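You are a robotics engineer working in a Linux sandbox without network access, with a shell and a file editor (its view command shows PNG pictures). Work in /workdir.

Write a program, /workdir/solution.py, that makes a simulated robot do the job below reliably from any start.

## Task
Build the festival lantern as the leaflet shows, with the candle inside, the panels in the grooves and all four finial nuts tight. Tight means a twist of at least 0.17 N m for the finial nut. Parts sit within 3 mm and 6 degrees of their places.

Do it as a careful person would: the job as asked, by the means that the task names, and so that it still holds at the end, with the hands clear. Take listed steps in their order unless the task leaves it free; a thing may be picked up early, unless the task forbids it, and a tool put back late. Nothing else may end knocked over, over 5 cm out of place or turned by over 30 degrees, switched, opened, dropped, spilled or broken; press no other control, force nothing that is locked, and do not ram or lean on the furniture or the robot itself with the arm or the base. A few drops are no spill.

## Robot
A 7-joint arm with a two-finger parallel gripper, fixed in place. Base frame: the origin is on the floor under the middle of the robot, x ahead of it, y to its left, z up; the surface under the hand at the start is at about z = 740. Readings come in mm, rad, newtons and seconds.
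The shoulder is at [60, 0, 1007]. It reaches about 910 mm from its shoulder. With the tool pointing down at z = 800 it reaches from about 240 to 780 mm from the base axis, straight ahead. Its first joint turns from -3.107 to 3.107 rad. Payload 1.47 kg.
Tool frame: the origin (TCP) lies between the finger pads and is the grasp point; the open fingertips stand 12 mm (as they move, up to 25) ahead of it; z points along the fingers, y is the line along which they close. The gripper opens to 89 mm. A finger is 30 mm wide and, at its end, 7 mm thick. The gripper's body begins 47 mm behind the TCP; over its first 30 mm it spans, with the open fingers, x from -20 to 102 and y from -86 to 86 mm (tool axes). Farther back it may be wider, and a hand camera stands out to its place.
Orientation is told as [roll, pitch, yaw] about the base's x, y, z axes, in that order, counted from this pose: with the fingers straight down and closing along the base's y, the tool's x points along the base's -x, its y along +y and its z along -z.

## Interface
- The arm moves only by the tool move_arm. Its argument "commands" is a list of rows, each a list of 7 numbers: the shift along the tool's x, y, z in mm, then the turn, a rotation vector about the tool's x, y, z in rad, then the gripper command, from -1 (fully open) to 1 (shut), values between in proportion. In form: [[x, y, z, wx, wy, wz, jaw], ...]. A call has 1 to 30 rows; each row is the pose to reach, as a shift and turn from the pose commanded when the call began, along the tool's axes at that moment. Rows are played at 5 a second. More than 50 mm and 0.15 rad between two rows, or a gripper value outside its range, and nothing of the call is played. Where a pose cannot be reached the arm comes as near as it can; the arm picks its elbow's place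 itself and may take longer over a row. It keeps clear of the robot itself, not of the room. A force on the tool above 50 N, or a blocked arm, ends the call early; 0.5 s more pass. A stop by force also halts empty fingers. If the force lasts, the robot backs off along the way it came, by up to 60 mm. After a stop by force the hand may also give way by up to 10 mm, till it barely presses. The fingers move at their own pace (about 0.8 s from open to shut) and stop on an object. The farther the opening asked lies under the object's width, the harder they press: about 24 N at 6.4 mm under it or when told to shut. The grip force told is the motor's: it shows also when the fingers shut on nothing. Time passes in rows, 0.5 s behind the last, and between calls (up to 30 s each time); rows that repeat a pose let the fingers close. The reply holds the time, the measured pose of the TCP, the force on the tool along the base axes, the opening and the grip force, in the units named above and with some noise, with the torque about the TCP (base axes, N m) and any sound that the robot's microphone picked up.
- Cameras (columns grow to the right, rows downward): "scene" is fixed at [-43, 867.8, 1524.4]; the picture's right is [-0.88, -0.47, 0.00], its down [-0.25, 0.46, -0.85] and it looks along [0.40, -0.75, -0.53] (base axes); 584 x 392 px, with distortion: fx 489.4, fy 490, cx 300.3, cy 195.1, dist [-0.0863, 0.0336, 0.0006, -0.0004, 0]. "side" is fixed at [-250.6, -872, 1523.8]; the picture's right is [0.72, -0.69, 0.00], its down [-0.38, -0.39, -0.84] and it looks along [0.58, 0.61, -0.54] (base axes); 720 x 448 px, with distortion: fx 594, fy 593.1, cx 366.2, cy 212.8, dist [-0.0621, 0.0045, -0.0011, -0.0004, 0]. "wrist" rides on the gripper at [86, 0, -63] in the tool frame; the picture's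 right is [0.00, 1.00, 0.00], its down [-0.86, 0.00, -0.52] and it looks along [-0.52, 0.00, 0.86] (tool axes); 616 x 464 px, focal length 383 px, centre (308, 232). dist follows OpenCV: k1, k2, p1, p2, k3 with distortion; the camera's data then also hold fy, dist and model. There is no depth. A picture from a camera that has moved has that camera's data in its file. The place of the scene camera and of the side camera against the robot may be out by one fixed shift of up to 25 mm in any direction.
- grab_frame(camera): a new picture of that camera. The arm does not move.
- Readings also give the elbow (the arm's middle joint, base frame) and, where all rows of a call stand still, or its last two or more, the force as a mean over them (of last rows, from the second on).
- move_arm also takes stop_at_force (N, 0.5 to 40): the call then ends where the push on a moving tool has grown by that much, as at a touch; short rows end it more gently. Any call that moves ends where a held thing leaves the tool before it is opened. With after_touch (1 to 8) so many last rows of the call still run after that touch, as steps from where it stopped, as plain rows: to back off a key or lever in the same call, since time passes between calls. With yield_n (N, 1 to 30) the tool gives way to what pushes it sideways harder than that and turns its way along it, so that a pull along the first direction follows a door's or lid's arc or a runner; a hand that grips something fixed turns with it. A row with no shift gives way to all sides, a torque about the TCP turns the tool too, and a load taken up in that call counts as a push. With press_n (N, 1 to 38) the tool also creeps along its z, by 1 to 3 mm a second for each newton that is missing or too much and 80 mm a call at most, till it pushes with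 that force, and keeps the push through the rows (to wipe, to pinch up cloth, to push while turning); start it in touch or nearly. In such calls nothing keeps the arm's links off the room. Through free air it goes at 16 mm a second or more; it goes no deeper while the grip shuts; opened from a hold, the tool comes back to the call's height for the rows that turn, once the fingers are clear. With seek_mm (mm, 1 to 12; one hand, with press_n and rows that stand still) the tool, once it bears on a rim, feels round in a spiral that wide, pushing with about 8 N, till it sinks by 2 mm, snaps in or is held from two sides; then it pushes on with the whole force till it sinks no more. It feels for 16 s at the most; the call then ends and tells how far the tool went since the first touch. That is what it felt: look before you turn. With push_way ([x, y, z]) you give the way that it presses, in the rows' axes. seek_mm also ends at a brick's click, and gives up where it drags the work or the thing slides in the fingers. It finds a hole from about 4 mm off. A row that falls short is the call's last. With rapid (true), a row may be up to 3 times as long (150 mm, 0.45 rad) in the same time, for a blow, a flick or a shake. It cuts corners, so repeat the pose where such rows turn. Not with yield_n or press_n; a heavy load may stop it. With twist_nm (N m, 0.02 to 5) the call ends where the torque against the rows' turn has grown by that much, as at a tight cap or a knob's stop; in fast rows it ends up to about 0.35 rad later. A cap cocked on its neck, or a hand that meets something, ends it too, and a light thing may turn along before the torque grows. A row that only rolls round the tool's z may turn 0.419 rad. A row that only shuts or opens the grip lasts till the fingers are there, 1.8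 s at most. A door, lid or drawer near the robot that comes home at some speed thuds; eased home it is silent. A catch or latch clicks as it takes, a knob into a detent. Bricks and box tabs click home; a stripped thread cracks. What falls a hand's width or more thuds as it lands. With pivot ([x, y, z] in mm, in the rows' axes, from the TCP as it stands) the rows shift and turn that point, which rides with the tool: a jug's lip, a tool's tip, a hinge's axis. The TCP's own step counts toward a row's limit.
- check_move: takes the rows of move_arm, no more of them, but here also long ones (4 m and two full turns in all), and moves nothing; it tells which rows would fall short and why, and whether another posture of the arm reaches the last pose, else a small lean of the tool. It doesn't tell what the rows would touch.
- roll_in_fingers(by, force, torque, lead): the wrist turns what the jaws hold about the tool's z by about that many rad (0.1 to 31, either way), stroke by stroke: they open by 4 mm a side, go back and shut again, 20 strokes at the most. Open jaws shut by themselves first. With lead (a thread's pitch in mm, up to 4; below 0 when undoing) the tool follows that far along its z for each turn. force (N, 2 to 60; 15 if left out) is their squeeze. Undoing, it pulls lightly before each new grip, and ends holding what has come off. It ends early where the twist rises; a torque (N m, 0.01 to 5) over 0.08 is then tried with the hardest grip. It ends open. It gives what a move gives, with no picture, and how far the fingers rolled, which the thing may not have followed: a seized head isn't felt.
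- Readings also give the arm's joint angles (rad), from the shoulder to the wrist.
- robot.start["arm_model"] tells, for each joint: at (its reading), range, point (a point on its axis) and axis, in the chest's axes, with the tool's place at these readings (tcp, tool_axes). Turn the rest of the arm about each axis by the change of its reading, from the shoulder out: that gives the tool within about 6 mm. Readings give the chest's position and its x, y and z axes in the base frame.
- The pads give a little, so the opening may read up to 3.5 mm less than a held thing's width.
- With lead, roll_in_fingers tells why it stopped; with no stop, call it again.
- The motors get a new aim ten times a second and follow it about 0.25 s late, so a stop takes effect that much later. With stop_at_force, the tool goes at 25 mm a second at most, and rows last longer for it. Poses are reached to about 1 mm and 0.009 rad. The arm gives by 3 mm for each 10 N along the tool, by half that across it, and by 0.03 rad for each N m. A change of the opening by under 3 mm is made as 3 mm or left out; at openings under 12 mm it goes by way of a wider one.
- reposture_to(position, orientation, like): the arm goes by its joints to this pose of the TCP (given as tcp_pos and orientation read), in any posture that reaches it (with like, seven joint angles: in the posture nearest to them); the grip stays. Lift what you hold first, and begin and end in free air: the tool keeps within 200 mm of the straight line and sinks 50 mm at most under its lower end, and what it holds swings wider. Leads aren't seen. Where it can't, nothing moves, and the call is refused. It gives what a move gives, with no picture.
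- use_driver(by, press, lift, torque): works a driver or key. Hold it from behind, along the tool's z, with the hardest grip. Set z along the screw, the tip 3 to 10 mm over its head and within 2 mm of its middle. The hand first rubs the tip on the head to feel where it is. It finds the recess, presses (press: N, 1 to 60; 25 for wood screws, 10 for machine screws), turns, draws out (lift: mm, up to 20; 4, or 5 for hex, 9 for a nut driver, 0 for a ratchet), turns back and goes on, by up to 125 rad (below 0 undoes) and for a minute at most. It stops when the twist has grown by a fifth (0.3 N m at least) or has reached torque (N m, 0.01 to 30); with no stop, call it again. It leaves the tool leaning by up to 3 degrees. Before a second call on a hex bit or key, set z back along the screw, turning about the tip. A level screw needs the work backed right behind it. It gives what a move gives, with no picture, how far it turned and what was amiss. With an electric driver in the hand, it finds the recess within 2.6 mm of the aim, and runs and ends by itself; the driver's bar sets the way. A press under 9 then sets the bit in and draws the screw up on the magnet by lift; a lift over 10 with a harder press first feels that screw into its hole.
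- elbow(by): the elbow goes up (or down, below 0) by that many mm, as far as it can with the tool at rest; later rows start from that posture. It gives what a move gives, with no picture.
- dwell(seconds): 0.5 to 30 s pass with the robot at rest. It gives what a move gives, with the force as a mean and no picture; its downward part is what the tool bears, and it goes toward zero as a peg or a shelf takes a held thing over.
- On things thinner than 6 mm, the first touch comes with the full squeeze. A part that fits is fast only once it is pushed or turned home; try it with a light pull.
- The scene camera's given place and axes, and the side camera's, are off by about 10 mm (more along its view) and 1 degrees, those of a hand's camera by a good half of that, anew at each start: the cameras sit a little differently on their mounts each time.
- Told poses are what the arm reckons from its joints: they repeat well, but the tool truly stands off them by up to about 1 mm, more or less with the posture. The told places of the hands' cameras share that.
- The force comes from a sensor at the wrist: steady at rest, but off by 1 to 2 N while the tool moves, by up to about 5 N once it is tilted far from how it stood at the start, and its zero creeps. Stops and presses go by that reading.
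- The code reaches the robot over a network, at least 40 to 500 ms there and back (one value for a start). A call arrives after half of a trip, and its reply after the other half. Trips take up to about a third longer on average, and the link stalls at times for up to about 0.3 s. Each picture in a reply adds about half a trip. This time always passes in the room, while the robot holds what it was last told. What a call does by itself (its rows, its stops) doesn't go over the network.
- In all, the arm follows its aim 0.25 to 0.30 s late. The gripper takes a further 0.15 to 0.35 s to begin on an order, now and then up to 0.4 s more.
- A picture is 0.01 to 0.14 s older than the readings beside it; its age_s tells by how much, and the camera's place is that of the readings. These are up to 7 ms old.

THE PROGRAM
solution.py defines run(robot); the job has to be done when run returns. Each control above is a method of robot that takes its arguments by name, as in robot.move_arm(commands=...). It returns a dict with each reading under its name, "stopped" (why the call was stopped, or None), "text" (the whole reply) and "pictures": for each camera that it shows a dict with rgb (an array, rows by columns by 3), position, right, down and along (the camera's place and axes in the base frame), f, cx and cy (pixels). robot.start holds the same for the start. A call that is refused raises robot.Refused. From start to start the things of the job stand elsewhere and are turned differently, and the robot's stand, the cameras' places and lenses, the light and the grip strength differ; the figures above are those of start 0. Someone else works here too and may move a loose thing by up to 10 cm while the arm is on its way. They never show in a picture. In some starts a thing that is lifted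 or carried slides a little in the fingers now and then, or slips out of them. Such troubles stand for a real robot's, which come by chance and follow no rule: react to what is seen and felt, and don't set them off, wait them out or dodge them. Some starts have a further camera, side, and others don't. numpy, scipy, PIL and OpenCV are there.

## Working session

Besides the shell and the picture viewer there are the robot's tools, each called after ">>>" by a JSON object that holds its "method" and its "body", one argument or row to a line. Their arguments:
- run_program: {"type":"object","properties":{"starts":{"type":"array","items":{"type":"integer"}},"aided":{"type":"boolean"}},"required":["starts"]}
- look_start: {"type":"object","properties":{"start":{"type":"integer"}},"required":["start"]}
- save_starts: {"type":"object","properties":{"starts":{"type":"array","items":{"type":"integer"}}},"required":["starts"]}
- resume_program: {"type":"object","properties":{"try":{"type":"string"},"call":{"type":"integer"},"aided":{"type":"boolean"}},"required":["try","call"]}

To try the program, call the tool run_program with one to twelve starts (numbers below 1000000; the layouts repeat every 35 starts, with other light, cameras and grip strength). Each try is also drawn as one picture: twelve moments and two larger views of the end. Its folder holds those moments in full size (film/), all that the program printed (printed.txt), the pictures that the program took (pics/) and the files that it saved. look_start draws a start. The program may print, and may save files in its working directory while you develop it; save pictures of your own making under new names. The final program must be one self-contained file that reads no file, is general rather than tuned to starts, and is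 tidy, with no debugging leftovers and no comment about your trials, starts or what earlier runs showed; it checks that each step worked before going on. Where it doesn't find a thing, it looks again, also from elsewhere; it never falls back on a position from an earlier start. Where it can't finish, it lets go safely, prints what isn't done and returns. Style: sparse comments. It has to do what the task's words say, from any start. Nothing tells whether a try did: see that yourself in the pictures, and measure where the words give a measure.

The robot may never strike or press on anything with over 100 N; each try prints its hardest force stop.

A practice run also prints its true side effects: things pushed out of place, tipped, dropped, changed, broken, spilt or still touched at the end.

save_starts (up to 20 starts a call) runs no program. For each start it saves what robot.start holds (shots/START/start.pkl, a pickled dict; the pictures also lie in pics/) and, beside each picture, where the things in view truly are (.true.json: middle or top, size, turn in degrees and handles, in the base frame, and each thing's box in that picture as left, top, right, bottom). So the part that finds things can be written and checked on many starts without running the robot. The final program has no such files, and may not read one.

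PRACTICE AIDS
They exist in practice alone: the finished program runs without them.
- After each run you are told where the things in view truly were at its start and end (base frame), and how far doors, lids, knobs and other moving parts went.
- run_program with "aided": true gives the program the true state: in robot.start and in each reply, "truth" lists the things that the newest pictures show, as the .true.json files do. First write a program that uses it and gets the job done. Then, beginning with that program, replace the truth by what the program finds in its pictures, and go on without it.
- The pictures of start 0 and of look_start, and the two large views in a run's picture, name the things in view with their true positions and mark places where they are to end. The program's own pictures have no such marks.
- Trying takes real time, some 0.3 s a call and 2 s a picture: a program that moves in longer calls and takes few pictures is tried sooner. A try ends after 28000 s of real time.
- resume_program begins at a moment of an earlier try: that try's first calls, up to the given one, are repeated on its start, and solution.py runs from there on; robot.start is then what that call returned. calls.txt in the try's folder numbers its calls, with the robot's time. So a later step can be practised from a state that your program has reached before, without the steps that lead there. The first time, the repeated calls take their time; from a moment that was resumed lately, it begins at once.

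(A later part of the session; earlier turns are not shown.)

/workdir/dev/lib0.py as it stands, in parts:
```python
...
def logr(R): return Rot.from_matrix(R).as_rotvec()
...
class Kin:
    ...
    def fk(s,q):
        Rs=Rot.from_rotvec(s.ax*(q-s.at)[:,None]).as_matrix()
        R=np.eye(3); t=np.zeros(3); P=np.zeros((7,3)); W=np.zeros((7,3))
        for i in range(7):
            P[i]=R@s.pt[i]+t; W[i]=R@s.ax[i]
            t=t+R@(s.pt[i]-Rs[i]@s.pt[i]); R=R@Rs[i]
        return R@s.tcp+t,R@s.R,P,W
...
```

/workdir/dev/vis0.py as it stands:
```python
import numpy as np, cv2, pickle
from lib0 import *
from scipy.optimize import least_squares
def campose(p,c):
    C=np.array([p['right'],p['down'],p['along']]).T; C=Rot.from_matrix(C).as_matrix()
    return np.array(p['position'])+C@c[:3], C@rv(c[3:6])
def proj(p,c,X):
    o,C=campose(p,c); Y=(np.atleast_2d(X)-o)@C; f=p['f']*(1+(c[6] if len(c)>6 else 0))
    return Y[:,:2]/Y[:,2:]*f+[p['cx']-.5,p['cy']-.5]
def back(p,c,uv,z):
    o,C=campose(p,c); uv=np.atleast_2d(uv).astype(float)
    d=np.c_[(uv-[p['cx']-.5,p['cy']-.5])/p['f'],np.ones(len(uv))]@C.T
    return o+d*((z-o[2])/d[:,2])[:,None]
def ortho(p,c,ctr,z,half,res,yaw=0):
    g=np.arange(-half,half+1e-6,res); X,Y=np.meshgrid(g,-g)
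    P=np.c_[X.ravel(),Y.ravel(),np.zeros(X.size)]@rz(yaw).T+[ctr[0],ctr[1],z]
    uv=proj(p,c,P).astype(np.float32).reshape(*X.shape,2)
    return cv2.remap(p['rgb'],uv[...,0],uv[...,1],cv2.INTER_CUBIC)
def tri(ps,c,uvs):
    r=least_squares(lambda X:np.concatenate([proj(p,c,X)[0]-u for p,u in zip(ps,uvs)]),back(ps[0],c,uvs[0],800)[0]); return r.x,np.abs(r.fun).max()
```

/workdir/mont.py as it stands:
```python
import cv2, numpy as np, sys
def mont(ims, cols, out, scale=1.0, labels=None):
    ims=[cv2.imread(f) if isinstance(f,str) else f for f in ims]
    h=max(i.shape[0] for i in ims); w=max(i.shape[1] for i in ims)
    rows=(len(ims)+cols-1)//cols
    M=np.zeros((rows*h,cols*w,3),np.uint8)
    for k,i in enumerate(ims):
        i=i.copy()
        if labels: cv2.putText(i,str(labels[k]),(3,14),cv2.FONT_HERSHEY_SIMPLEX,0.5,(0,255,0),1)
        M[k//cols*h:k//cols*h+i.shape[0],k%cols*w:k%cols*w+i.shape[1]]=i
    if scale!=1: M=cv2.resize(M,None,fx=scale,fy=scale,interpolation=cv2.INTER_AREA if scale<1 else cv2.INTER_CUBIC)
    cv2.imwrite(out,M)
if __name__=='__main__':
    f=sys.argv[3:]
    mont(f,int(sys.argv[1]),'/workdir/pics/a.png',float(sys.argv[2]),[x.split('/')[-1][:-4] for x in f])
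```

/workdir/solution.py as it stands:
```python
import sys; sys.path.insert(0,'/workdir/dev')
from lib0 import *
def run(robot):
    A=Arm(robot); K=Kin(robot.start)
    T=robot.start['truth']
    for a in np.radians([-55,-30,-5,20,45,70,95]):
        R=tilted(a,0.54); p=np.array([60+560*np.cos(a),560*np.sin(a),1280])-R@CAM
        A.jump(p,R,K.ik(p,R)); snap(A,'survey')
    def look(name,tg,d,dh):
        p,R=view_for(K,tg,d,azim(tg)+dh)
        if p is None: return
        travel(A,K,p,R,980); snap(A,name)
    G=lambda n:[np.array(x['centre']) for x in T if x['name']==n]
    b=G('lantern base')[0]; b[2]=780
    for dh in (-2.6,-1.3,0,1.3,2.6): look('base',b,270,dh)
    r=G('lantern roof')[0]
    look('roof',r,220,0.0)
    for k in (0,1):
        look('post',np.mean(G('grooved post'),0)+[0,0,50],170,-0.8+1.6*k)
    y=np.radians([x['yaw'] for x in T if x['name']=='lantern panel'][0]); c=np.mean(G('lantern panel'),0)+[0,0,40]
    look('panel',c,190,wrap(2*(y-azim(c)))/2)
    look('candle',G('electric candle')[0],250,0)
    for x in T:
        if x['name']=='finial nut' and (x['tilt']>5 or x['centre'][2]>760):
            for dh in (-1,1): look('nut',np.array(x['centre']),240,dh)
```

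```bash
cd /workdir; cat > t.py <<'E'
import sys; sys.path.insert(0,'dev')
from vis0 import *
np.set_printoptions(precision=3,suppress=True,linewidth=170)
for s in (1,2,6,8,33):
    S=pickle.load(open(f'runs/007_start{s}/shots.pkl','rb'))
    K=Kin(pickle.load(open(f'shots/{s}/start.pkl','rb')))
    L=[];M=[]
    for p in S:
        C=np.array([p['right'],p['down'],p['along']]).T
        L.append(np.r_[p['R'].T@(p['position']-p['tcp']),1000*logr(p['R'].T@C@np.array([[0,1,0],[-.856,0,-.517],[-.517,0,.856]]))])
        c,R,_,_=K.fk(p['q']); M.append(np.r_[c-p['tcp'],1000*logr(R.T@p['R'])])
    L=np.array(L);M=np.array(M)
    print(s,'survey',L[:7].mean(0),L[:7].std(0)); print('   rest',L[7:].mean(0),L[7:].std(0)); print('   fk',M.mean(0),M.std(0))
print(S[8]['position'],S[8]['right'],S[8]['tcp'],S[8].keys())
E
python3 t.py
```

```text
1 survey [ 86.976  -0.654 -63.576   1.103  -0.338   0.005] [0.087 0.214 0.272 1.418 0.665 0.623]
   rest [ 87.122  -0.658 -63.46    0.169  -0.78    0.207] [0.157 0.148 0.131 1.014 0.784 0.513]
   fk [-0.121  0.006  0.109 -0.412 -0.155 -0.033] [0.314 0.393 0.511 1.09  1.117 0.886]
2 survey [ 87.019  -0.763 -63.264  -0.053   0.148  -0.099] [0.298 0.314 0.207 1.024 0.953 0.385]
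   rest [ 87.109  -0.794 -63.493   0.023   0.217   0.75 ] [0.197 0.125 0.175 1.128 1.033 0.56 ]
   fk [-0.12   0.207 -0.097 -0.23   0.47   0.324] [0.41  0.347 0.36  0.771 1.085 1.011]
6 survey [ 90.27   -0.445 -61.056  -0.604  -0.799   1.083] [0.47  0.532 0.473 1.827 0.681 1.473]
   rest [ 90.445  -0.809 -61.496   0.161  -0.038   1.408] [0.124 0.191 0.201 0.755 0.756 0.64 ]
   fk [-0.344  0.055  0.051 -0.042  0.095  0.378] [0.282 0.357 0.442 0.957 1.045 1.195]
8 survey [ 87.087  -0.641 -63.48    0.239   0.086   0.387] [0.286 0.408 0.199 1.119 0.567 1.536]
   rest [ 86.948  -0.723 -63.54   -0.024   0.404   0.314] [0.158 0.158 0.22  0.488 0.566 0.581]
   fk [ 0.065 -0.014  0.122  0.035 -0.439 -0.349] [0.316 0.387 0.379 1.256 1.039 1.32 ]
33 survey [ 87.051  -0.538 -63.468  -0.443  -0.603   1.939] [0.208 0.405 0.13  1.042 0.522 0.694]
   rest [ 86.92   -0.792 -63.531   0.167  -0.256   1.41 ] [0.155 0.123 0.155 0.751 0.734 0.545]
   fk [ 0.335  0.001  0.096  0.108 -0.169 -0.539] [0.34  0.361 0.487 0.981 1.071 1.036]
[ 523.   241.1 1011.6] [-0.533 -0.846 -0.004] [449.4 286.7 947.9] dict_keys(['position', 'right', 'down', 'along', 'f', 'cx', 'cy', 'age_s', 'rgb', 'tcp', 'R', 'truth', 'name', 'q'])
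```

```bash
cd /workdir; cat > dev/p1.py <<'E'
"""Builds the festival lantern: candle, four posts, four panels, roof, four finial nuts.

Lengths are in mm, angles in rad, poses are 4 x 4 matrices. Parts are found with the hand's
camera by fitting their outlines; each is seated by feel and then checked.
"""
import itertools

import cv2
import numpy as np
from scipy.optimize import least_squares
from scipy.spatial.transform import Rotation

TABLE = 740.0
SHOULDER = np.array([60.0, 0.0, 1007.0])
UP = np.array([0.0, 0.0, 1.0])
QUARTER = np.pi / 2


# ---------------------------------------------------------------- geometry

def pose(p=(0, 0, 0), w=(0, 0, 0)):
    T = np.eye(4)
    T[:3, :3] = cv2.Rodrigues(np.array(w, float))[0]
    T[:3, 3] = p
    return T


def flat(x, y, z, yaw=0.0):
    return pose((x, y, z), (0, 0, yaw))


def inv(T):
    out = np.eye(4)
    out[:3, :3] = T[:3, :3].T
    out[:3, 3] = -T[:3, :3].T @ T[:3, 3]
    return out


def apply(T, X):
    return np.asarray(X, float) @ T[:3, :3].T + T[:3, 3]


def nudged(T, shift=(0, 0, 0), turn=(0, 0, 0)):
    """T shifted, and turned about its own origin, both along the outer frame's axes."""
    out = pose(T[:3, 3] + shift, turn)
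    out[:3, :3] = out[:3, :3] @ T[:3, :3]
    return out


def rotvec(T):
    return Rotation.from_matrix(T[:3, :3]).as_rotvec()


def yaw_of(T):
    return np.arctan2(T[1, 0], T[0, 0])


def tilt_of(T):
    return np.arccos(np.clip(T[2, 2], -1, 1))


def wrap(a, period=2 * np.pi):
    return (a + period / 2) % period - period / 2


def apart(A, B):
    return np.linalg.norm(A[:2, 3] - B[:2, 3])


def azimuth(p):
    return np.arctan2(p[1] - SHOULDER[1], p[0] - SHOULDER[0])


def radius(p):
    return np.hypot(p[0] - SHOULDER[0], p[1] - SHOULDER[1])


def downward(p, heading):
    """Tool pose with the fingers straight down and the camera side toward `heading`."""
    return flat(*p, heading) @ np.diag([1.0, -1, -1, 1])


def leaned(T, angle):
    """T turned so that its fingers point farther away from the robot."""
    az = azimuth(T[:3, 3])
    return nudged(T, turn=angle * np.array([np.sin(az), -np.cos(az), 0]))


def box(x0, x1, y0, y1, z0, z1):
    return np.array(list(itertools.product((x0, x1), (y0, y1), (z0, z1))), float)


def lathe(*rings, at=(0, 0), n=24):
    """Corners of a round body; each ring is (radius, height)."""
    a = np.arange(n) * 2 * np.pi / n
    return np.vstack([np.c_[at[0] + r * np.cos(a), at[1] + r * np.sin(a), np.full(n, z)] for r, z in rings])
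E
cat > dev/p2.py <<'E'


# ---------------------------------------------------------------- pictures

class Eye:
    """The hand's camera: the correction of its told pose, and the table's colour as it shows it."""

    def __init__(self, rgb):
        self.fix = np.eye(4)
        self.grey = table_colour(rgb)


def table_colour(rgb):
    px = rgb[:320:4, ::4].reshape(-1, 3).astype(float)
    top = px.max(1)
    plain = px[(top - px.min(1) < 0.28 * top) & (top > 80)]
    if len(plain) < 200:
        return None
    cool = plain[:, 2] / plain[:, 0]
    return np.median(plain[cool >= np.median(cool)], 0)


class View:
    def __init__(self, pic, eye, tool, gap):
        self.eye, self.tool, self.gap = eye, tool, gap
        self.f, self.centre = pic["f"], np.array([pic["cx"], pic["cy"]]) - 0.5
        axes = np.array([pic["right"], pic["down"], pic["along"]]).T
        self.told = pose(pic["position"], Rotation.from_matrix(axes).as_rotvec())
        here = table_colour(pic["rgb"])
        gain = 1.0 if here is None else np.clip(here.mean() / eye.grey.mean(), 0.75, 1.3)
        self.rgb = pic["rgb"]
        self.white = (eye.grey * gain).astype(np.float32)
        self.h, self.w = self.rgb.shape[:2]
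        self.maps = {}

    @property
    def pose(self):
        return self.told @ self.eye.fix

    def project(self, X, camera=None):
        Y = apply(inv(self.pose if camera is None else camera), X)
        return Y[..., :2] / np.maximum(Y[..., 2:], 1.0) * self.f + self.centre

    def rays(self, uv):
        d = (np.asarray(uv, float) - self.centre) / self.f
        return np.concatenate([d, np.ones_like(d[..., :1])], -1) @ self.pose[:3, :3].T

    def on_level(self, uv, z):
        d, o = self.rays(uv), self.pose[:3, 3]
        return o + d * (z - o[2]) / np.minimum(d[..., 2:], -1e-3)

    def map(self, name):
        """How much each pixel looks like a material: about 1 on it, 0 on the table."""
        if name not in self.maps:
            r, g, b = cv2.split(cv2.GaussianBlur(self.rgb.astype(np.float32), (0, 0), 0.6) / self.white)
            light = (r + g + b) / 3
            if name == "brass":
                m = 1.6 * (g - b) / (g + b + 0.2)
            elif name == "red":
                m = 2.2 * (r - g) / (r + g + 0.2)
            elif name == "cream":
                m = np.minimum(10 * (g - b) / (g + b + 0.2), 1) + np.clip(light - 1.1, 0, 0.5)
            elif name == "dark":
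                m = 1.4 * (1 - g)
            elif name == "hole":
                m = 2 * (1 - r)
            else:
                m = light
            self.maps[name] = m
        return self.maps[name]

    def sample(self, image, uv, border=np.nan):
        uv = uv.astype(np.float32)
        return cv2.remap(image, uv[..., 0], uv[..., 1], cv2.INTER_LINEAR,
                         borderMode=cv2.BORDER_CONSTANT, borderValue=(border,) * 3)

    def paint(self, polygons, grow=0):
        mask = np.zeros((self.h, self.w), np.uint8)
        for uv in polygons:
            hull = cv2.convexHull(np.clip(uv * 16, -2e5, 2e5).round().astype(np.int32))
            cv2.fillConvexPoly(mask, hull, 1, shift=4)
        return cv2.dilate(mask, np.ones((2 * grow + 1,) * 2, np.uint8)) if grow else mask

    def blind(self):
        """Pixels that the fingers cover."""
        if "blind" not in self.maps:
            self.maps["blind"] = self.paint([self.project(apply(self.tool, p)) for p in fingers(self.gap)], 4)
        return self.maps["blind"]


def fingertip(gap):
    return np.interp(gap, [0, 4, 13, 24, 36, 44, 55, 66.7, 78, 88.8],
                     [24.2, 24.6, 24.9, 25.0, 24.3, 23.5, 21.7, 19.2, 16.0, 12.0])


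def fingers(gap):
    y, z = gap / 2, fingertip(gap)
    one = np.vstack([box(-15, 15, y, y + 7, z, z), box(-17, 17, y, y + 24, z - 60, z - 60)])
    return [one, one * [1, -1, 1]]


def edge_points(view, shape, T, hidden, reach, spacing=3.0):
    """Outline points of a shape (own frame), their normals, and where the picture has that edge."""
    uvs = [view.project(apply(T, corners)) for corners, _ in shape]
    covered = view.blind() | view.paint([view.project(X) for X in hidden], 2)
    steps = np.arange(-reach - 1.5, reach + 1.51, 0.5)
    out = []
    for material in sorted({m for _, m in shape if m}):
        X, N = [], []
        for (corners, m), uv in zip(shape, uvs):
            if m != material or np.abs(uv).max() > 5000:
                continue
            ring = cv2.convexHull(uv.astype(np.float32), returnPoints=False)[:, 0]
            ring = np.r_[ring, ring[0]]
            d = np.diff(uv[ring], axis=0)
            along = np.r_[0, np.cumsum(np.linalg.norm(d, axis=1) + 1e-9)]
            n = max(3, int(along[-1] / spacing))
            s = (np.arange(n) + 0.5) * along[-1] / n
            k = np.searchsorted(along, s) - 1
            length = (along[k + 1] - along[k])[:, None]
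            t = (s - along[k])[:, None] / length
            X.append(corners[ring[k]] * (1 - t) + corners[ring[k + 1]] * t)
            N.append(d[k, ::-1] * [1, -1] / length)
        if not X:
            continue
        X, N = np.vstack(X), np.vstack(N)
        uv = view.project(apply(T, X))
        solid = view.paint([u for (_, m), u in zip(shape, uvs) if m == material])
        other = view.paint([u for (_, m), u in zip(shape, uvs) if not m], 1)
        free = view.sample(solid, (uv + 2 * N)[None], 1)[0] == 0
        free &= view.sample(covered | other, uv[None], 1)[0] == 0
        if not free.any():
            continue
        X, N, uv = X[free], N[free], uv[free]
        line = uv[:, None] + steps[:, None] * N[:, None]
        side = N[:, None, ::-1] * [1, -1]
        profile = sum(view.sample(view.map(material), line + k * side) for k in (-1, 0, 1)) / 3
        seen = np.isfinite(profile).all(1)
        X, N, uv, profile = X[seen], N[seen], uv[seen], profile[seen]
        drop, at = profile[:, :-4] - profile[:, 4:], steps[2:-2]
        k = 1 + np.argmax((drop * (1 - 0.4 * (at / reach) ** 2))[:, 1:-1], 1)
        a, b, c = (drop[np.arange(len(k)), k + j] for j in (-1, 0, 1))
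        offset = at[k] + 0.25 * np.clip((c - a) / np.maximum(2 * b - a - c, 1e-6), -2, 2)
        weight = np.clip((b - 0.06) / 0.14, 0, 1) * (b >= np.maximum(a, c) - 0.01)
        out.append((X, N, uv + offset[:, None] * N, weight))
    if not out:
        return np.zeros((0, 3)), np.zeros((0, 2)), np.zeros((0, 2)), np.zeros(0)
    return tuple(np.concatenate(part) for part in zip(*out))


def misfit(view, T, edges, camera=None):
    X, N, found, _ = edges
    return ((found - view.project(apply(T, X), camera)) * N).sum(1)


ON_TABLE = (30, 30, 0, 0, 0, 0.3)
ROUND = (30, 30, 0, 0, 0, 0)


def fit(views, shape, T, leeway=ON_TABLE, hidden=(), reaches=(8, 4, 2.5)):
    """Moves a shape onto the pictures' edges. Gives its pose, the share of outline that fits, and its count."""
    leeway = np.array(leeway, float)
    free = leeway > 0
    x = np.zeros(free.sum() + 1)

    def placed(x):
        d = np.zeros(6)
        d[free] = x[:-1] * leeway[free]
        return nudged(T, d[:3], d[3:])

    for reach in reaches:
        edges = [edge_points(v, shape, placed(x), hidden, reach) for v in views]
        weight = np.concatenate([e[3] for e in edges])
        if weight.sum() < 8:
            return T, 0.0, 0

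        def errors(x):
            P = placed(x)
            return np.concatenate([misfit(v, P, e) for v, e in zip(views, edges)]) - x[-1]

        x = robust_solve(errors, x, weight, np.r_[np.ones(len(x) - 1), 4.0], reach / 4)
    good = (np.abs(errors(x)) < 1.2) & (weight > 0.3)
    return placed(x), good.mean(), int(good.sum())


def robust_solve(errors, x, weight, prior, scale):
    """Least squares that discounts errors beyond `scale`, with a pull of each unknown toward zero."""
    for _ in range(2):
        e = errors(x)
        J = np.stack([(errors(x + step) - e) / 1e-4 for step in np.eye(len(x)) * 1e-4], 1)
        dx = np.zeros(len(x))
        for widen in (4, 2, 1, 1, 1, 1):
            w = weight / (1 + ((e + J @ dx) / (scale * widen)) ** 2)
            dx = -np.linalg.solve(J.T @ (J * w[:, None]) + np.diag(prior ** 2), J.T @ (w * e) + prior ** 2 * x)
        x = x + dx
    return x
E
cat > dev/off.py <<'E'
import sys, pickle, json, os
sys.path.insert(0,'/workdir'); sys.path.insert(0,'/workdir/dev')
from mont import mont
for _p in ('p1','p2','p3','p4','p5','p6'):
    if os.path.exists(f'/workdir/dev/{_p}.py'): exec(compile(open(f'/workdir/dev/{_p}.py').read(),f'/workdir/dev/{_p}.py','exec'))
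np.set_printoptions(precision=2,suppress=True,linewidth=170)
DS=(1,2,3,4,6,8,13,19,23,25,33,34)
def load(s,run='007'):
    S=pickle.load(open(f'/workdir/runs/{run}_start{s}/shots.pkl','rb'))
    eye=Eye(S[min(7,len(S)-1)]['rgb']); V=[]
    for p in S:
        T=np.eye(4); T[:3,:3]=p['R']; T[:3,3]=p['tcp']
        v=View(p,eye,T,p.get('gap',88.8)); v.name=p['name']; V.append(v)
    return eye,V
def truth(s,name):
    out=[]
    for x in json.load(open(f'/workdir/shots/{s%35}/pics/000_scene.true.json'))['things']:
        if x['name']==name: out.append(flat(x['centre'][0],x['centre'][1],x['foot_top_z'][0],np.radians(x['yaw'])))
    return out
def overlay(v,shape,T,hidden=(),scale=3,reach=2.5,pad=15,im=None):
    X,N,F,W=edge_points(v,shape,T,hidden,reach)
    uv=v.project(apply(T,X)); allp=v.project(apply(T,np.vstack([c for c,m in shape if m])))
    x0,y0=np.maximum(allp.min(0)-pad,0).astype(int); x1,y1=np.minimum(allp.max(0)+pad,[v.w,v.h]).astype(int)
    im=cv2.resize((v.rgb if im is None else im)[y0:y1,x0:x1,::-1],None,fx=scale,fy=scale,interpolation=cv2.INTER_CUBIC)
    e=misfit(v,T,(X,N,F,W))
    for u,w,r in zip(uv,W,e):
        cv2.circle(im,tuple(((u-[x0,y0]+.5)*scale*16-8).astype(int)),12,(0,255,0) if w>0.3 and abs(r)<1.2 else (255,0,255),-1,cv2.LINE_AA,4)
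    return im
E
cat > t.py <<'E'
exec(open('dev/off.py').read())
import lib0
eye,V=load(0,'006'); c=np.load('dev/c6.npy'); eye.fix=pose(c[:3],c[3:])
L=[]
for i,g in ((15,88.8),(20,43.9),(21,23.9),(22,0.0)):
    v=V[i]; v.gap=g; im=np.clip(255*(v.rgb/255.)**0.55,0,255).astype(np.uint8)[290:,:,::-1]; im=cv2.resize(im,None,fx=1.5,fy=1.5)
    for f in fingers(g):
        for u in v.project(apply(v.tool,f)): cv2.circle(im,(int(u[0]*1.5),int((u[1]-290)*1.5)),2,(0,0,255),-1)
    L.append(im)
mont(L,2,'pics/a.png')
E
python3 t.py
```

```text
(no output)
```

View /workdir/pics/a.png

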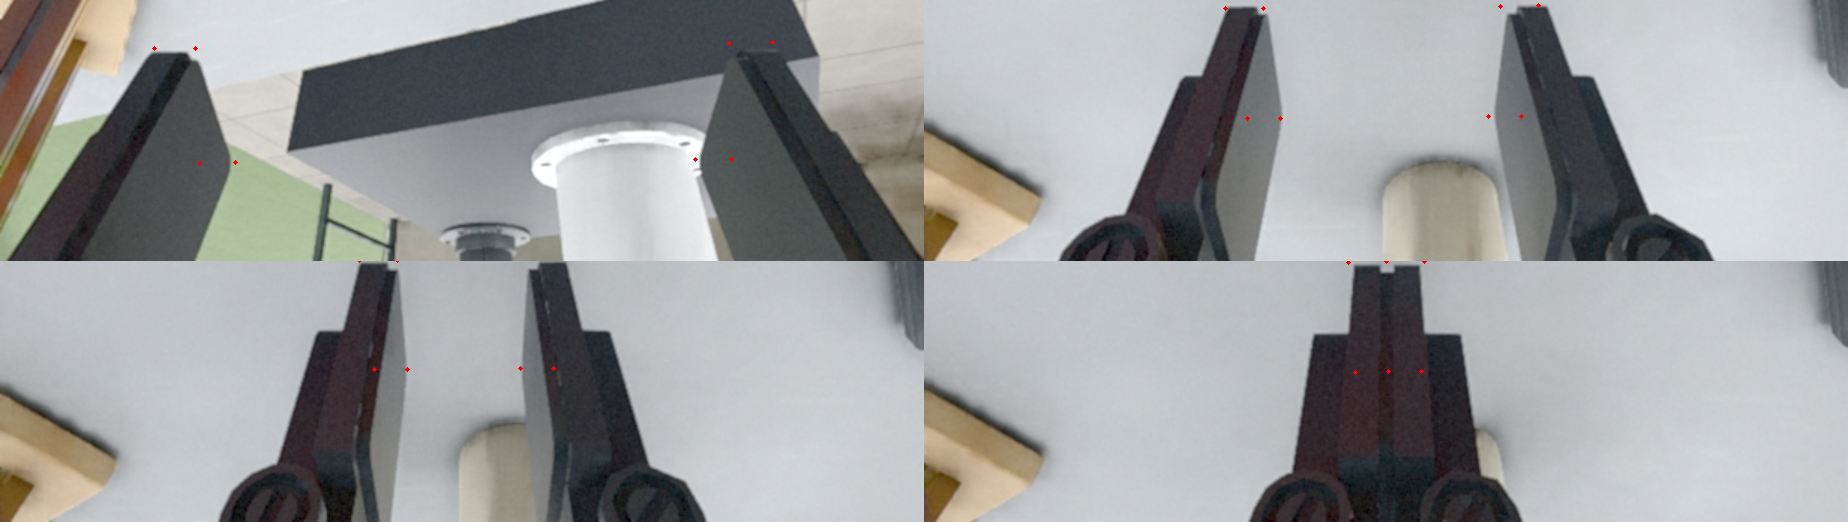

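```bash
cd /workdir; cat > t.py <<'E'
exec(open('dev/off.py').read())
from scipy.optimize import minimize
def base_shape(a=13.5,t=3,z0=22,z1=25,r0=20.5,r1=24,h0=20,h1=25):
    S=[]
    for k in range(4):
        Q=flat(0,0,0,k*QUARTER)
        for j in range(4):
            S.append((apply(Q@flat(48,48,0,j*QUARTER),box(-a,a,a-t,a,z0,z1)),'brass'))
        S.append((apply(Q,lathe((2.5,20),(2.5,141),at=(48,48),n=8)),None))
    for k in range(16):
        A=np.array([k,k+.5,k+1])*np.pi/8
        S.append((np.array([[r*np.cos(x),r*np.sin(x),z] for x in A for r in (r0,r1) for z in (h0,h1)]),'brass'))
    return S
def calib(eye,views,shape,T,reaches=(12,6,3,2.5)):
    sc=np.array([6,6,6,.012,.012,.012,30,30,.3]); x=np.zeros(10)
    def un(x):
        d=x[:9]*sc; return pose(d[:3],d[3:6]),nudged(T,(d[6],d[7],0),(0,0,d[8]))
    for reach in reaches:
        eye.fix,P=un(x); E=[edge_points(v,shape,P,(),reach) for v in views]; w=np.concatenate([e[3] for e in E])
        def err(x):
            F,P=un(x); return np.concatenate([misfit(v,P,e,v.told@F) for v,e in zip(views,E)])-x[-1]
        x=robust_solve(err,x,w,np.ones(10),reach/4)
    eye.fix,P=un(x); e=err(x)
    return P,e,w,x[-1]
eye,V=load(0,'006'); c=np.load('dev/c6.npy'); eye.fix=pose(c[:3],c[3:])
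BV=[v for v in V if v.name=='base']
T,q,n=fit(BV,base_shape(),truth(0,'lantern base')[0]); print(T[:3,3],np.degrees(yaw_of(T)),q,n)
def cost(d):
    sh=base_shape(*d); E=[edge_points(v,sh,T,(),2.5) for v in BV]
    e=np.concatenate([misfit(v,T,x) for v,x in zip(BV,E)]); w=np.concatenate([x[3] for x in E])
    return (np.log1p((e/0.5)**2)*w).sum()/w.sum()
d=np.array([13.5,3,22,25,20.5,24,20,25.])
for it in range(3):
    r=minimize(cost,d,method='Nelder-Mead',options=dict(maxfev=300,initial_simplex=np.vstack([d,d+np.diag([.4,.4,1.5,1.5,.4,.4,1.5,1.5])]))); d=r.x; print(d,r.fun)
    T,q,n=fit(BV,base_shape(*d),T); print(T[:3,3],np.degrees(yaw_of(T)),q,n)
mont([overlay(v,base_shape(*d),T) for v in BV[1:3]],2,'pics/a.png')
P,e,w,o=calib(eye,BV,base_shape(*d),T); print(P[:3,3],np.degrees(yaw_of(P)),eye.fix[:3,3],np.degrees(rotvec(eye.fix)),np.median(np.abs(e)),o); print(c[:3],np.degrees(c[3:]))
E
time python3 t.py
```

```text
[ 531.85 -158.09  740.  ] -65.35061763966 0.5282475710687298 1468
[13.81  3.45 22.24 29.17 21.48 23.59 22.23 21.5 ] 0.8873585210249795
[ 531.8 -158.2  740. ] -65.30862748559751 0.6615603847524048 1857
[13.95  3.89 23.09 28.4  21.32 23.93 23.95 22.12] 0.7952598483037405
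[ 531.82 -158.22  740.  ] -65.29999717756657 0.6964038727524204 2014
[13.99  3.94 23.12 28.41 21.41 23.95 24.37 21.85] 0.7833759688345078
[ 531.82 -158.22  740.  ] -65.31168831121707 0.7015235457063712 2026
[ 531.78 -158.26  740.  ] -65.01859891548912 [2.38 1.19 5.1 ] [ 0.45 -0.67  0.33] 0.5851922355034276 0.06472320797285398
[2.45 1.04 5.97] [ 0.46 -0.73  0.65]
real	0m16.999s
user	0m16.904s
sys	0m0.095s
```

View /workdir/pics/a.png

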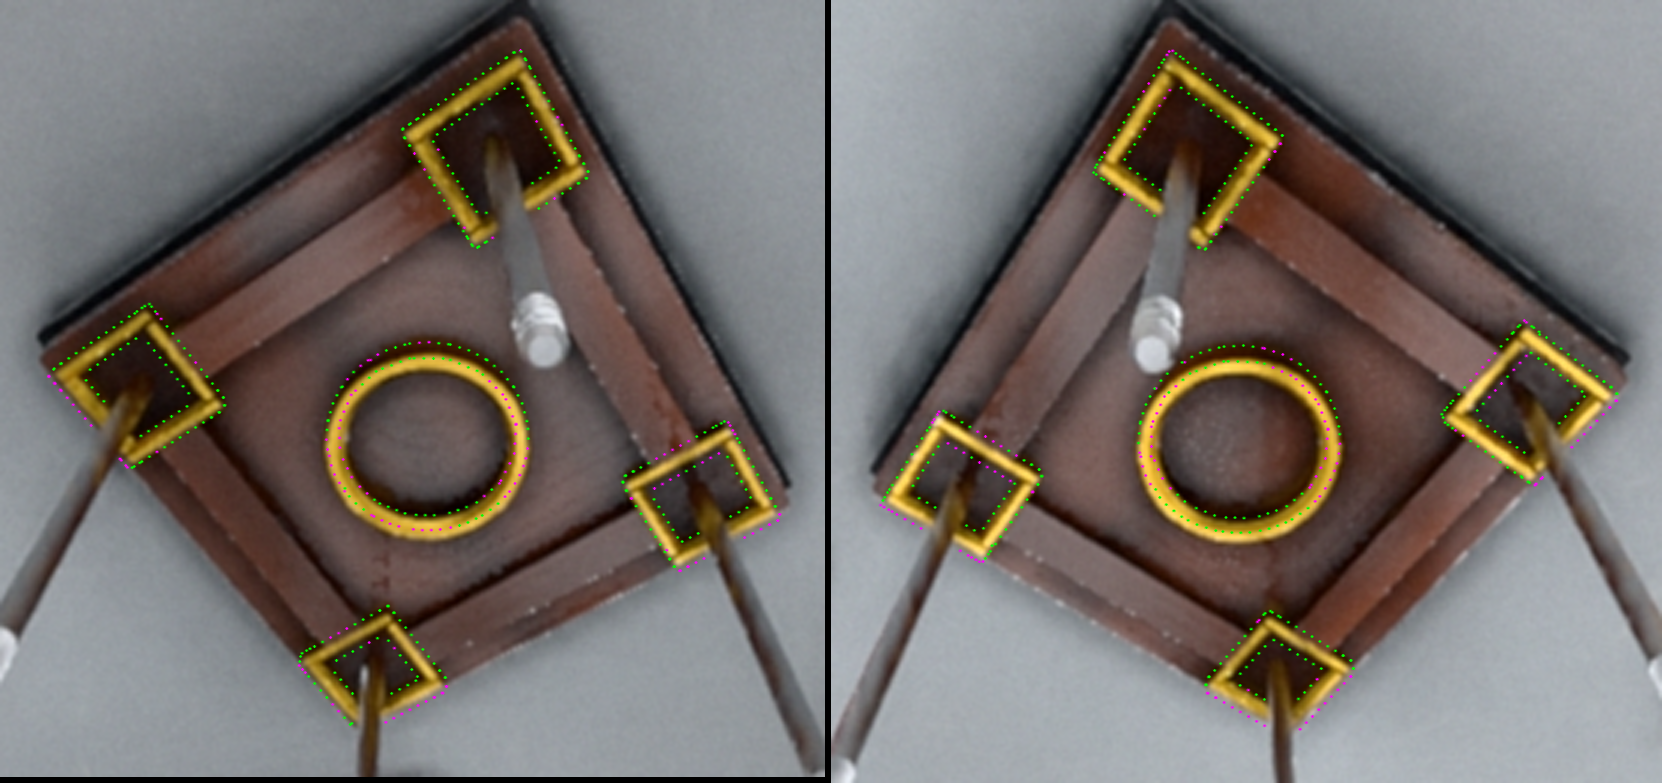

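```bash
cd /workdir; python3 - <<'E'
s=open('dev/p2.py').read()
s=s.replace('''            elif name == "red":''','''            elif name == "trim":
                m = 1.3 * (g - b)
            elif name == "red":''')
open('dev/p2.py','w').write(s)
s=open('t.py').read()
s=s.replace("'brass'","'trim'").replace("d=np.array([13.5,3,22,25,20.5,24,20,25.])","d=np.array([13.5,3,26,28,20.5,24,24,26.])")
open('t.py','w').write(s)
E
time python3 t.py
```

```text
[ 531.71 -158.09  740.  ] -65.31378467232668 0.5754411235145841 1598
[13.61  2.98 25.26 26.38 20.11 23.94 24.66 28.86] 0.48808299209902195
[ 531.79 -158.2   740.  ] -65.31564942329999 0.9003955411722402 2504
[13.69  3.04 25.83 26.18 20.02 23.9  25.77 28.82] 0.46050138532781554
[ 531.79 -158.21  740.  ] -65.31925933993445 0.8983594864479315 2519
[13.7   3.05 25.88 26.1  20.07 23.9  25.75 28.91] 0.4602058655659769
[ 531.8  -158.21  740.  ] -65.31830118805563 0.9001782531194296 2525
[ 531.8  -158.25  740.  ] -65.10247649302185 [2.17 0.71 5.14] [ 0.4  -0.63  0.45] 0.26320458830430127 0.04438976524856477
[2.45 1.04 5.97] [ 0.46 -0.73  0.65]
real	0m16.423s
user	0m16.238s
sys	0m0.093s
```

View /workdir/pics/a.png

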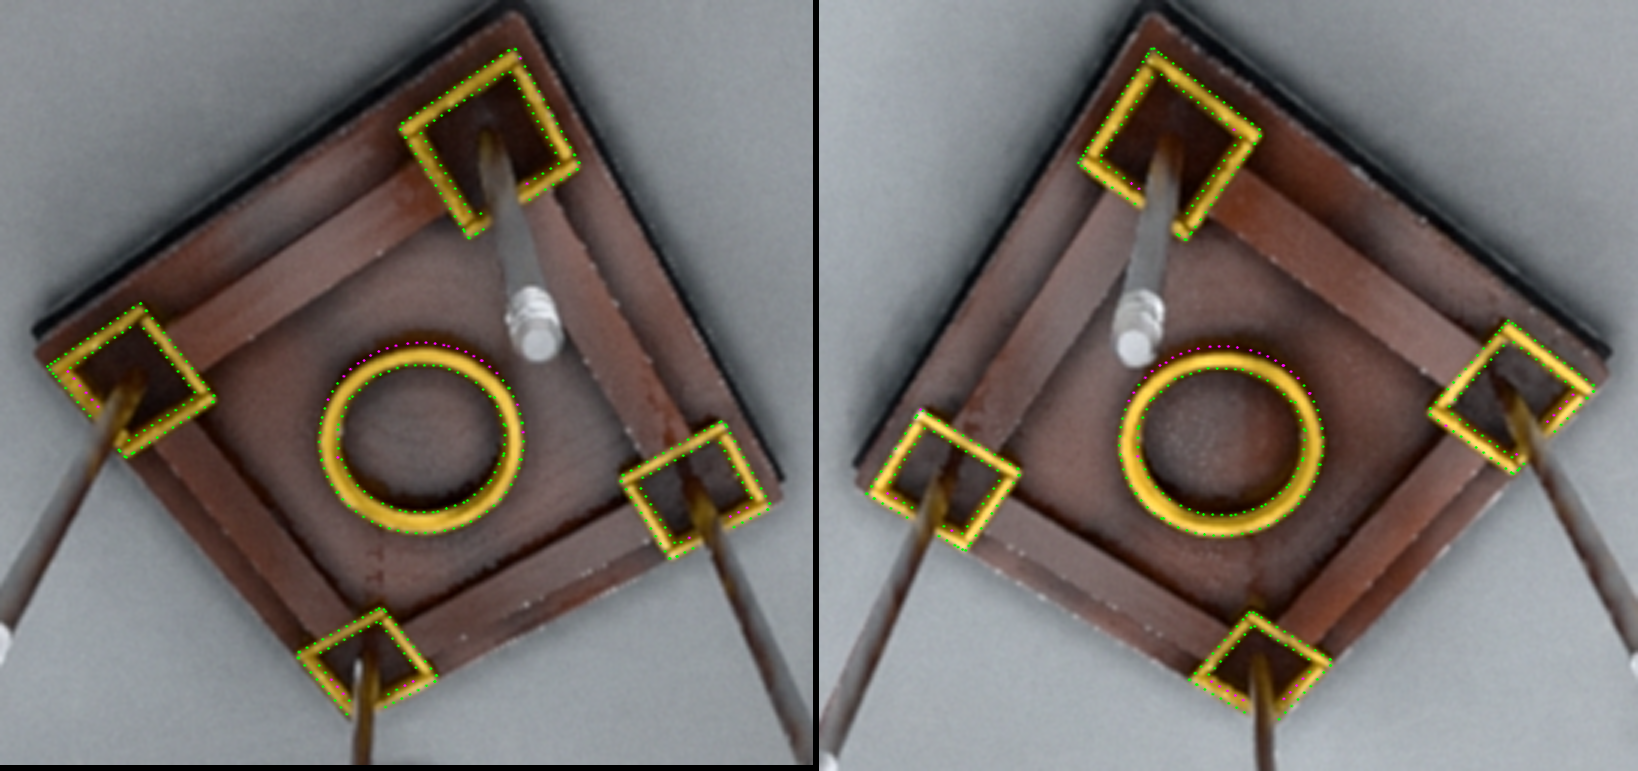

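```bash
cd /workdir; cat > dev/p3.py <<'E'


# ---------------------------------------------------------------- the parts
# A shape is a list of convex bodies with their material; a body without one only hides others.
# Each part's origin is the middle of its underside.

ROD_AT, ROD_TOP = 48.0, 141.0
POST_HALF, POST_HEIGHT = 9.75, 100.0
PANEL_HALF, PANEL_HEIGHT = 41.5, 94.0
BOARD = 12.0
CORNERS = [flat(0, 0, 0, k * QUARTER) @ flat(ROD_AT, ROD_AT, 0) for k in range(4)]


def ring_piece(k):
    a = (k + np.array([0, 0.5, 1])) * np.pi / 8
    return np.array([[r * np.cos(b), r * np.sin(b), z] for b in a for r, z in ((20.1, 26), (20.1, 28.8), (23.9, 28.5))])


RODS = [(apply(C, lathe((2.7, 20), (2.9, ROD_TOP), n=8)), None) for C in CORNERS]
SOCKETS = [(apply(C @ flat(0, 0, 0, k * QUARTER), box(-13.7, 13.7, 10.65, 13.7, 25.8, 26.2)), "trim")
           for C in CORNERS for k in range(4)]
BASE = SOCKETS + [(ring_piece(k), "trim") for k in range(16)] + RODS
CANDLE = [(lathe((19, 0), (19, 50)), "cream"), (lathe((4, 50), (4, 68), n=8), None)]
ROOF_PLATE = [(box(-69, 69, -69, 69, 0, 5.5), "red"), (lathe((12, 20), (12, 55), n=12), None)]
ROOF = ROOF_PLATE + [(apply(C, lathe((3.2, 5.5))), "hole") for C in CORNERS]
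POST_TOP = [(lathe((3, POST_HEIGHT)), "hole")]
POST = [(box(-POST_HALF, POST_HALF, -POST_HALF, POST_HALF, 0, POST_HEIGHT), "dark")]
PANEL = [(box(-PANEL_HALF, PANEL_HALF, -1.5, 1.5, 0, PANEL_HEIGHT), "red")]
NUT = [(lathe((7, 0), (7, 4)), "brass"), (lathe((12, 4), (12, 14.5)), "brass"),
       (lathe((8.7, 14.5), (7, 18.5), (4, 22), (1.2, 24), n=16), "brass")]
POST_SEATS = [flat(x, y, BOARD) for x in (-35, 35) for y in (-35, 35)]
PANEL_SEATS = [flat(0, y, BOARD) for y in (-75, -25, 25, 75)]


def slab(hx, hy, T=np.eye(4)):
    return apply(T, box(-hx, hx, -hy, hy, 0, 0))


# What each thing looks like from above: layers of (material, height, outlines), and the turn after which it repeats.
PLANS = {
    "base": ([("trim", 27, [c for c, m in BASE if m])], QUARTER),
    "roof": ([("red", 6, [slab(69, 69)])], QUARTER),
    "candle": ([("wax", 48, [lathe((19, 0))])], None),
    "nut": ([("nut", 14, [lathe((12, 0))])], None),
    "post rack": ([("wood", BOARD, [slab(60, 60)]), ("dark", 110, [slab(10, 10, S) for S in POST_SEATS])], QUARTER),
    "panel rack": ([("wood", BOARD, [slab(50, 95)]), ("red", 103, [slab(41, 4, S) for S in PANEL_SEATS])], np.pi),
    "nut board": ([("wood", BOARD, [slab(25, 100)])], np.pi),
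}


def plan_view(views, material, z, xs, ys):
    """The views' mean of a material on the level z; nan where none of them sees."""
    grid = np.stack([*np.meshgrid(xs, ys), np.full((len(ys), len(xs)), z)], -1)
    total, count = np.zeros(grid.shape[:2], np.float32), np.zeros(grid.shape[:2], np.float32)
    for v in views:
        image = np.where(v.blind() > 0, np.float32(np.nan), np.clip(v.map(material), 0, 1))
        level = v.sample(image, v.project(grid))
        total += np.nan_to_num(level)
        count += np.isfinite(level)
    return np.where(count > 0, total / np.maximum(count, 1), np.float32(np.nan))


def stencil(outlines, yaw, n, res, margin):
    inside = np.zeros((2 * n + 1, 2 * n + 1), np.uint8)
    for corners in outlines:
        uv = (apply(flat(0, 0, 0, yaw), corners)[:, :2] / res + n) * 16
        cv2.fillConvexPoly(inside, cv2.convexHull(uv.round().astype(np.int32)), 1, shift=4)
    around = cv2.dilate(inside, cv2.getStructuringElement(cv2.MORPH_ELLIPSE, (2 * margin + 1,) * 2)) - inside
    return (inside / inside.sum() - around / around.sum()).astype(np.float32)


def spot(views, plan, count=1, near=None, within=150, res=3.0):
    """The likeliest places of a thing on the table, best first, as (score, pose)."""
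    layers, period = plan
    if near is None:
        xs, ys = np.arange(-250, 1050, res), np.arange(-900, 1000, res)
    else:
        xs, ys = (np.arange(c - within, c + within, res) for c in near[:2, 3])
    size = max(np.linalg.norm(c[:, :2], axis=1).max() for _, _, outlines in layers for c in outlines)
    margin = max(2, round(8 / res))
    n = int(size / res) + margin + 2
    maps = [np.nan_to_num(plan_view(views, m, TABLE + z, xs, ys), nan=0.2) for m, z, _ in layers]
    yaws = [0.0] if period is None else np.arange(0, period, np.clip(2 * res / size, 0.04, 0.15))
    best, turn = np.full(maps[0].shape, -1.0), np.zeros(maps[0].shape)
    for yaw in yaws:
        score = sum(cv2.filter2D(m, -1, stencil(layer[2], yaw, n, res, margin), borderType=cv2.BORDER_REPLICATE)
                    for m, layer in zip(maps, layers)) / len(layers)
        turn[score > best] = yaw
        best = np.maximum(best, score)
    X, Y = np.meshgrid(xs, ys)
    found = []
    for _ in range(count):
        k = np.unravel_index(np.argmax(best), best.shape)
        found.append((best[k], flat(X[k], Y[k], TABLE, turn[k])))
        best[np.hypot(X - X[k], Y - Y[k]) < min(1.5 * size, 60)] = -1
    return found


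def calibrate(eye, views, base):
    """Corrects the camera's place on the hand so that all views agree on the lantern's base."""
    scale = np.array([6, 6, 6, 0.012, 0.012, 0.012, 30, 30, 0.3])
    x = np.r_[eye.fix[:3, 3] / 6, rotvec(eye.fix) / 0.012, np.zeros(4)]

    def unpack(x):
        d = x[:9] * scale
        return pose(d[:3], d[3:6]), nudged(base, (d[6], d[7], 0), (0, 0, d[8]))

    def solve(x, edges, scale):
        def errors(x):
            fix, T = unpack(x)
            return np.concatenate([misfit(v, T, e, v.told @ fix) for v, e in zip(views, edges)]) - x[-1]
        weight = np.concatenate([e[3] for e in edges])
        x = robust_solve(errors, x, weight, np.ones(10), scale)
        return x, np.mean((np.abs(errors(x)) < 1.2) & (weight > 0.3))

    own = []
    for v in views:
        T, share, _ = fit([v], BASE, spot([v], PLANS["base"], near=base, within=110, res=2.0)[0][1], reaches=(4, 2.5))
        own.append(T @ flat(0, 0, 0, -round((yaw_of(T) - yaw_of(base)) / QUARTER) * QUARTER)
                   if share > 0.5 and apart(T, base) < 35 else None)
    views, own = [v for v, T in zip(views, own) if T is not None], [T for T in own if T is not None]
    if len(views) < 3:
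        return base, 0.0
    x, share = solve(x, [edge_points(v, BASE, T, (), 2.5) for v, T in zip(views, own)], 2.0)
    for _ in range(2):
        eye.fix, T = unpack(x)
        x, share = solve(x, [edge_points(v, BASE, T, (), 2.5) for v in views], 0.6)
    eye.fix, T = unpack(x)
    for v in views:
        v.maps.pop("blind", None)
    return T, share
E
python3 - <<'E'
s=open('/workdir/dev/p2.py').read()
s=s.replace('''            elif name == "dark":''','''            elif name == "wood":
                m = np.clip(np.minimum(self.map("brass") / 0.25, (0.7 - self.map("brass")) / 0.2), 0, 1)
                m *= np.clip((0.7 - self.map("red")) / 0.25, 0, 1)
            elif name == "nut":
                m = np.clip((self.map("brass") - 0.45) / 0.3, 0, 1) * np.clip((g - 0.2) / 0.2, 0, 1)
            elif name == "wax":
                m = np.clip((light - 1.05) / 0.2, 0, 1) * np.clip(self.map("brass") / 0.08, 0, 1)
            elif name == "dark":''')
open('/workdir/dev/p2.py','w').write(s)
E
cat > t.py <<'E'
exec(open('dev/off.py').read())
import time, json
CAL={}
for s in DS:
    t0=time.time()
    eye,V=load(s); SV=[v for v in V if v.name=='survey']; BV=[v for v in V if v.name=='base']
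    c=max((spot([v],PLANS['base'],near=flat(*v.on_level(v.centre,TABLE)),within=440)[0] for v in SV),key=lambda c:c[0])
    tb=truth(s,'lantern base')[0]
    T,share=calibrate(eye,SV+BV,c[1])
    CAL[s]=eye.fix,T
    print(s,'base %.2f'%c[0],round(apart(c[1],tb)),'->',T[:2,3]-tb[:2,3],'%.2f'%np.degrees(wrap(yaw_of(T)-yaw_of(tb),QUARTER)),'%.2f'%share,eye.fix[:3,3],np.degrees(rotvec(eye.fix)),'%.1fs'%(time.time()-t0))
    per=[fit([v],BASE,T,reaches=(3,2.5)) for v in BV]
    print('    per view',np.array([np.r_[P[:2,3]-T[:2,3],np.degrees(yaw_of(P)-yaw_of(T))] for P,_,_ in per]).ravel())
    out=''
    for name,tn,k in (('roof','lantern roof',2),('candle','electric candle',2),('nut','finial nut',6),('post rack','grooved post',2),('panel rack','lantern panel',2),('nut board',None,2)):
        tt=truth(s,tn) if tn else []
        if 'rack' in name: tt=[flat(*np.mean([t[:3,3] for t in tt],0))]
        out+=' | '+name+' '+' '.join('%.2f(%d)'%(sc,min([apart(P,t) for t in tt] or [0])) for sc,P in spot(SV,PLANS[name],k))
    print('   ',out,'%.1fs'%(time.time()-t0))
pickle.dump(CAL,open('dev/cal.pkl','wb'))
E
python3 t.py
```

```text
1 base 0.36 4 -> [0.32 0.07] 0.00 0.96 [ 2.03 -1.26  6.21] [-0.3   0.05 -0.34] 1.5s
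    per view [-0.   -0.09  0.02 -0.07  0.09  0.01  0.06  0.   -0.    0.04 -0.2   0.03 -0.17 -0.24 -0.01]
     | roof 0.86(2) 0.38(239) | candle 0.77(0) 0.32(393) | nut 0.66(3) 0.66(1) 0.65(0) 0.60(0) 0.18(347) 0.17(332) | post rack 0.48(1) 0.27(505) | panel rack 0.41(2) 0.23(167) | nut board 0.78(0) 0.48(0) 5.4s
2 base 0.37 2 -> [0.89 0.33] -0.31 0.95 [-0.53  0.96  6.57] [ 0.11  0.31 -0.96] 1.7s
    per view [ 0.02 -0.02 -0.01 -0.26 -0.12 -0.   -0.05 -0.51 -0.07  0.17 -0.67 -0.06  0.49 -0.27 -0.09]
     | roof 0.82(1) 0.30(62) | candle 0.78(2) 0.33(529) | nut 0.62(1) 0.62(3) 0.61(1) 0.58(3) 0.12(327) 0.12(297) | post rack 0.50(1) 0.32(484) | panel rack 0.47(1) 0.23(173) | nut board 0.77(0) 0.48(0) 5.5s
3 base 0.41 4 -> [-0.42  0.28] 0.17 0.95 [-1.16 -0.45  6.16] [ 0.05 -0.06 -0.19] 1.8s
    per view [ 0.3   0.21  0.01 -0.02 -0.22 -0.04  0.28 -0.2   0.02  0.1  -0.04 -0.02 -0.21 -0.06  0.01]
     | roof 0.78(1) 0.29(569) | candle 0.77(1) 0.27(645) | nut 0.66(3) 0.62(1) 0.62(1) 0.61(2) 0.17(190) 0.15(413) | post rack 0.38(4) 0.25(443) | panel rack 0.47(1) 0.24(151) | nut board 0.78(0) 0.45(0) 5.7s
4 base 0.29 8 -> [-1.17  0.9 ] -0.23 0.97 [  4.6    5.25 -11.4 ] [ 0.07 -0.05 -0.65] 1.7s
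    per view [ 2.85  0.37 -0.    1.03  1.18  0.09 -0.02 -0.01  0.06  0.88 -1.48  0.    2.57 -1.16  0.05]
     | roof 0.87(3) 0.32(61) | candle 0.75(0) 0.30(534) | nut 0.68(3) 0.67(3) 0.67(2) 0.65(2) 0.13(326) 0.11(277) | post rack 0.56(2) 0.27(427) | panel rack 0.44(0) 0.23(221) | nut board 0.78(0) 0.44(0) 5.6s
6 base 0.38 13 -> [-0.07  1.21] -0.46 0.94 [ 0.76 10.47  4.3 ] [-0.21  0.62 -0.26] 1.7s
    per view [ 0.05  0.05 -0.    0.1   0.09  0.02  0.07 -0.18  0.01 -0.08 -0.05 -0.02 -0.15  0.09 -0.04]
     | roof 0.80(1) 0.33(374) | candle 0.80(0) 0.27(333) | nut 0.61(4) 0.61(3) 0.59(1) 0.58(1) 0.17(230) 0.13(220) | post rack 0.55(1) 0.26(513) | panel rack 0.46(1) 0.24(173) | nut board 0.77(0) 0.45(0) 5.5s
8 base 0.31 6 -> [-0.32 -1.32] -0.80 0.99 [0.32 0.87 7.08] [ 0.16 -0.11  0.07] 1.6s
    per view [-0.44  4.03  1.17 -2.39  0.95  0.05 -1.28 -1.43  0.07  2.39 -0.73  0.05  0.52  0.7   0.02]
     | roof 0.77(4) 0.34(221) | candle 0.75(2) 0.30(582) | nut 0.70(4) 0.68(3) 0.68(5) 0.67(4) 0.21(369) 0.14(324) | post rack 0.53(2) 0.28(479) | panel rack 0.51(4) 0.24(171) | nut board 0.81(0) 0.50(0) 5.4s
13 base 0.38 7 -> [-0.88  0.84] 0.01 0.96 [ 0.87 -5.47  3.05] [ 0.03 -0.68  0.57] 1.5s
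    per view [-0.41 -0.36 -0.06 -0.12 -1.07 -0.04  0.77 -0.97  0.06  0.63 -0.24  0.03  0.06 -0.01 -0.02]
     | roof 0.88(2) 0.33(58) | candle 0.77(1) 0.33(161) | nut 0.72(2) 0.71(4) 0.70(0) 0.67(1) 0.17(403) 0.16(425) | post rack 0.50(2) 0.27(433) | panel rack 0.44(1) 0.24(232) | nut board 0.81(0) 0.51(0) 4.8s
19 base 0.34 5 -> [ 0.59 -0.5 ] -0.20 0.95 [-0.65 -7.17 -4.58] [-0.3   0.54 -0.08] 1.6s
    per view [-0.1   0.06  0.06  0.12 -0.1  -0.   -0.03  0.14 -0.04  0.25 -0.39 -0.04 -0.08  0.03 -0.  ]
     | roof 0.84(3) 0.28(57) | candle 0.71(2) 0.28(344) | nut 0.71(4) 0.60(2) 0.59(2) 0.59(2) 0.15(511) 0.14(542) | post rack 0.54(2) 0.31(518) | panel rack 0.45(2) 0.22(130) | nut board 0.77(0) 0.45(0) 5.4s
23 base 0.37 13 -> [-0.05 -0.02] 0.26 0.97 [-1.68 -6.7   0.39] [ 0.29 -0.72 -0.01] 1.6s
    per view [ 0.01 -0.   -0.01 -0.19 -0.14  0.05 -0.03 -0.   -0.02  0.05  0.03 -0.02  0.04 -0.21  0.01]
     | roof 0.86(1) 0.34(496) | candle 0.76(1) 0.29(281) | nut 0.70(4) 0.67(3) 0.64(1) 0.63(3) 0.22(406) 0.15(285) | post rack 0.50(1) 0.28(438) | panel rack 0.45(2) 0.24(183) | nut board 0.77(0) 0.47(0) 5.4s
25 base 0.41 8 -> [ 0.72 -0.42] 0.05 0.95 [-5.44  3.93  5.96] [-0.24  0.18 -0.3 ] 1.7s
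    per view [-0.17 -0.03  0.05  0.02 -0.    0.01 -0.04  0.12 -0.04  0.19 -0.23 -0.03  0.   -0.02  0.02]
     | roof 0.87(4) 0.29(65) | candle 0.76(1) 0.31(452) | nut 0.66(1) 0.66(2) 0.61(1) 0.59(1) 0.12(195) 0.11(214) | post rack 0.52(3) 0.27(505) | panel rack 0.46(3) 0.24(200) | nut board 0.77(0) 0.47(0) 5.4s
33 base 0.37 6 -> [-0.77 -0.28] 0.36 0.94 [1.37 3.25 5.11] [-0.29  0.17  0.08] 1.7s
    per view [ 0.19 -0.01 -0.04 -0.11 -0.1   0.01 -0.07  0.01  0.02  0.05  0.09 -0.02 -0.09  0.02 -0.01]
     | roof 0.89(1) 0.30(61) | candle 0.69(3) 0.28(235) | nut 0.71(3) 0.68(2) 0.66(2) 0.62(3) 0.12(320) 0.11(351) | post rack 0.50(0) 0.26(445) | panel rack 0.43(3) 0.24(188) | nut board 0.80(0) 0.50(0) 5.3s
34 base 0.38 4 -> [-0.46  0.34] -0.41 0.95 [1.   1.74 3.98] [-0.09 -0.02  0.45] 1.7s
    per view [ 0.03 -0.03 -0.01 -0.05  0.12 -0.02  0.11 -0.01  0.03  0.01 -0.14 -0.01 -0.11  0.03  0.01]
     | roof 0.82(1) 0.33(468) | candle 0.73(2) 0.31(323) | nut 0.71(1) 0.66(2) 0.64(3) 0.59(2) 0.14(259) 0.14(288) | post rack 0.50(1) 0.30(415) | panel rack 0.46(1) 0.23(133) | nut board 0.80(0) 0.47(0) 5.5s
```

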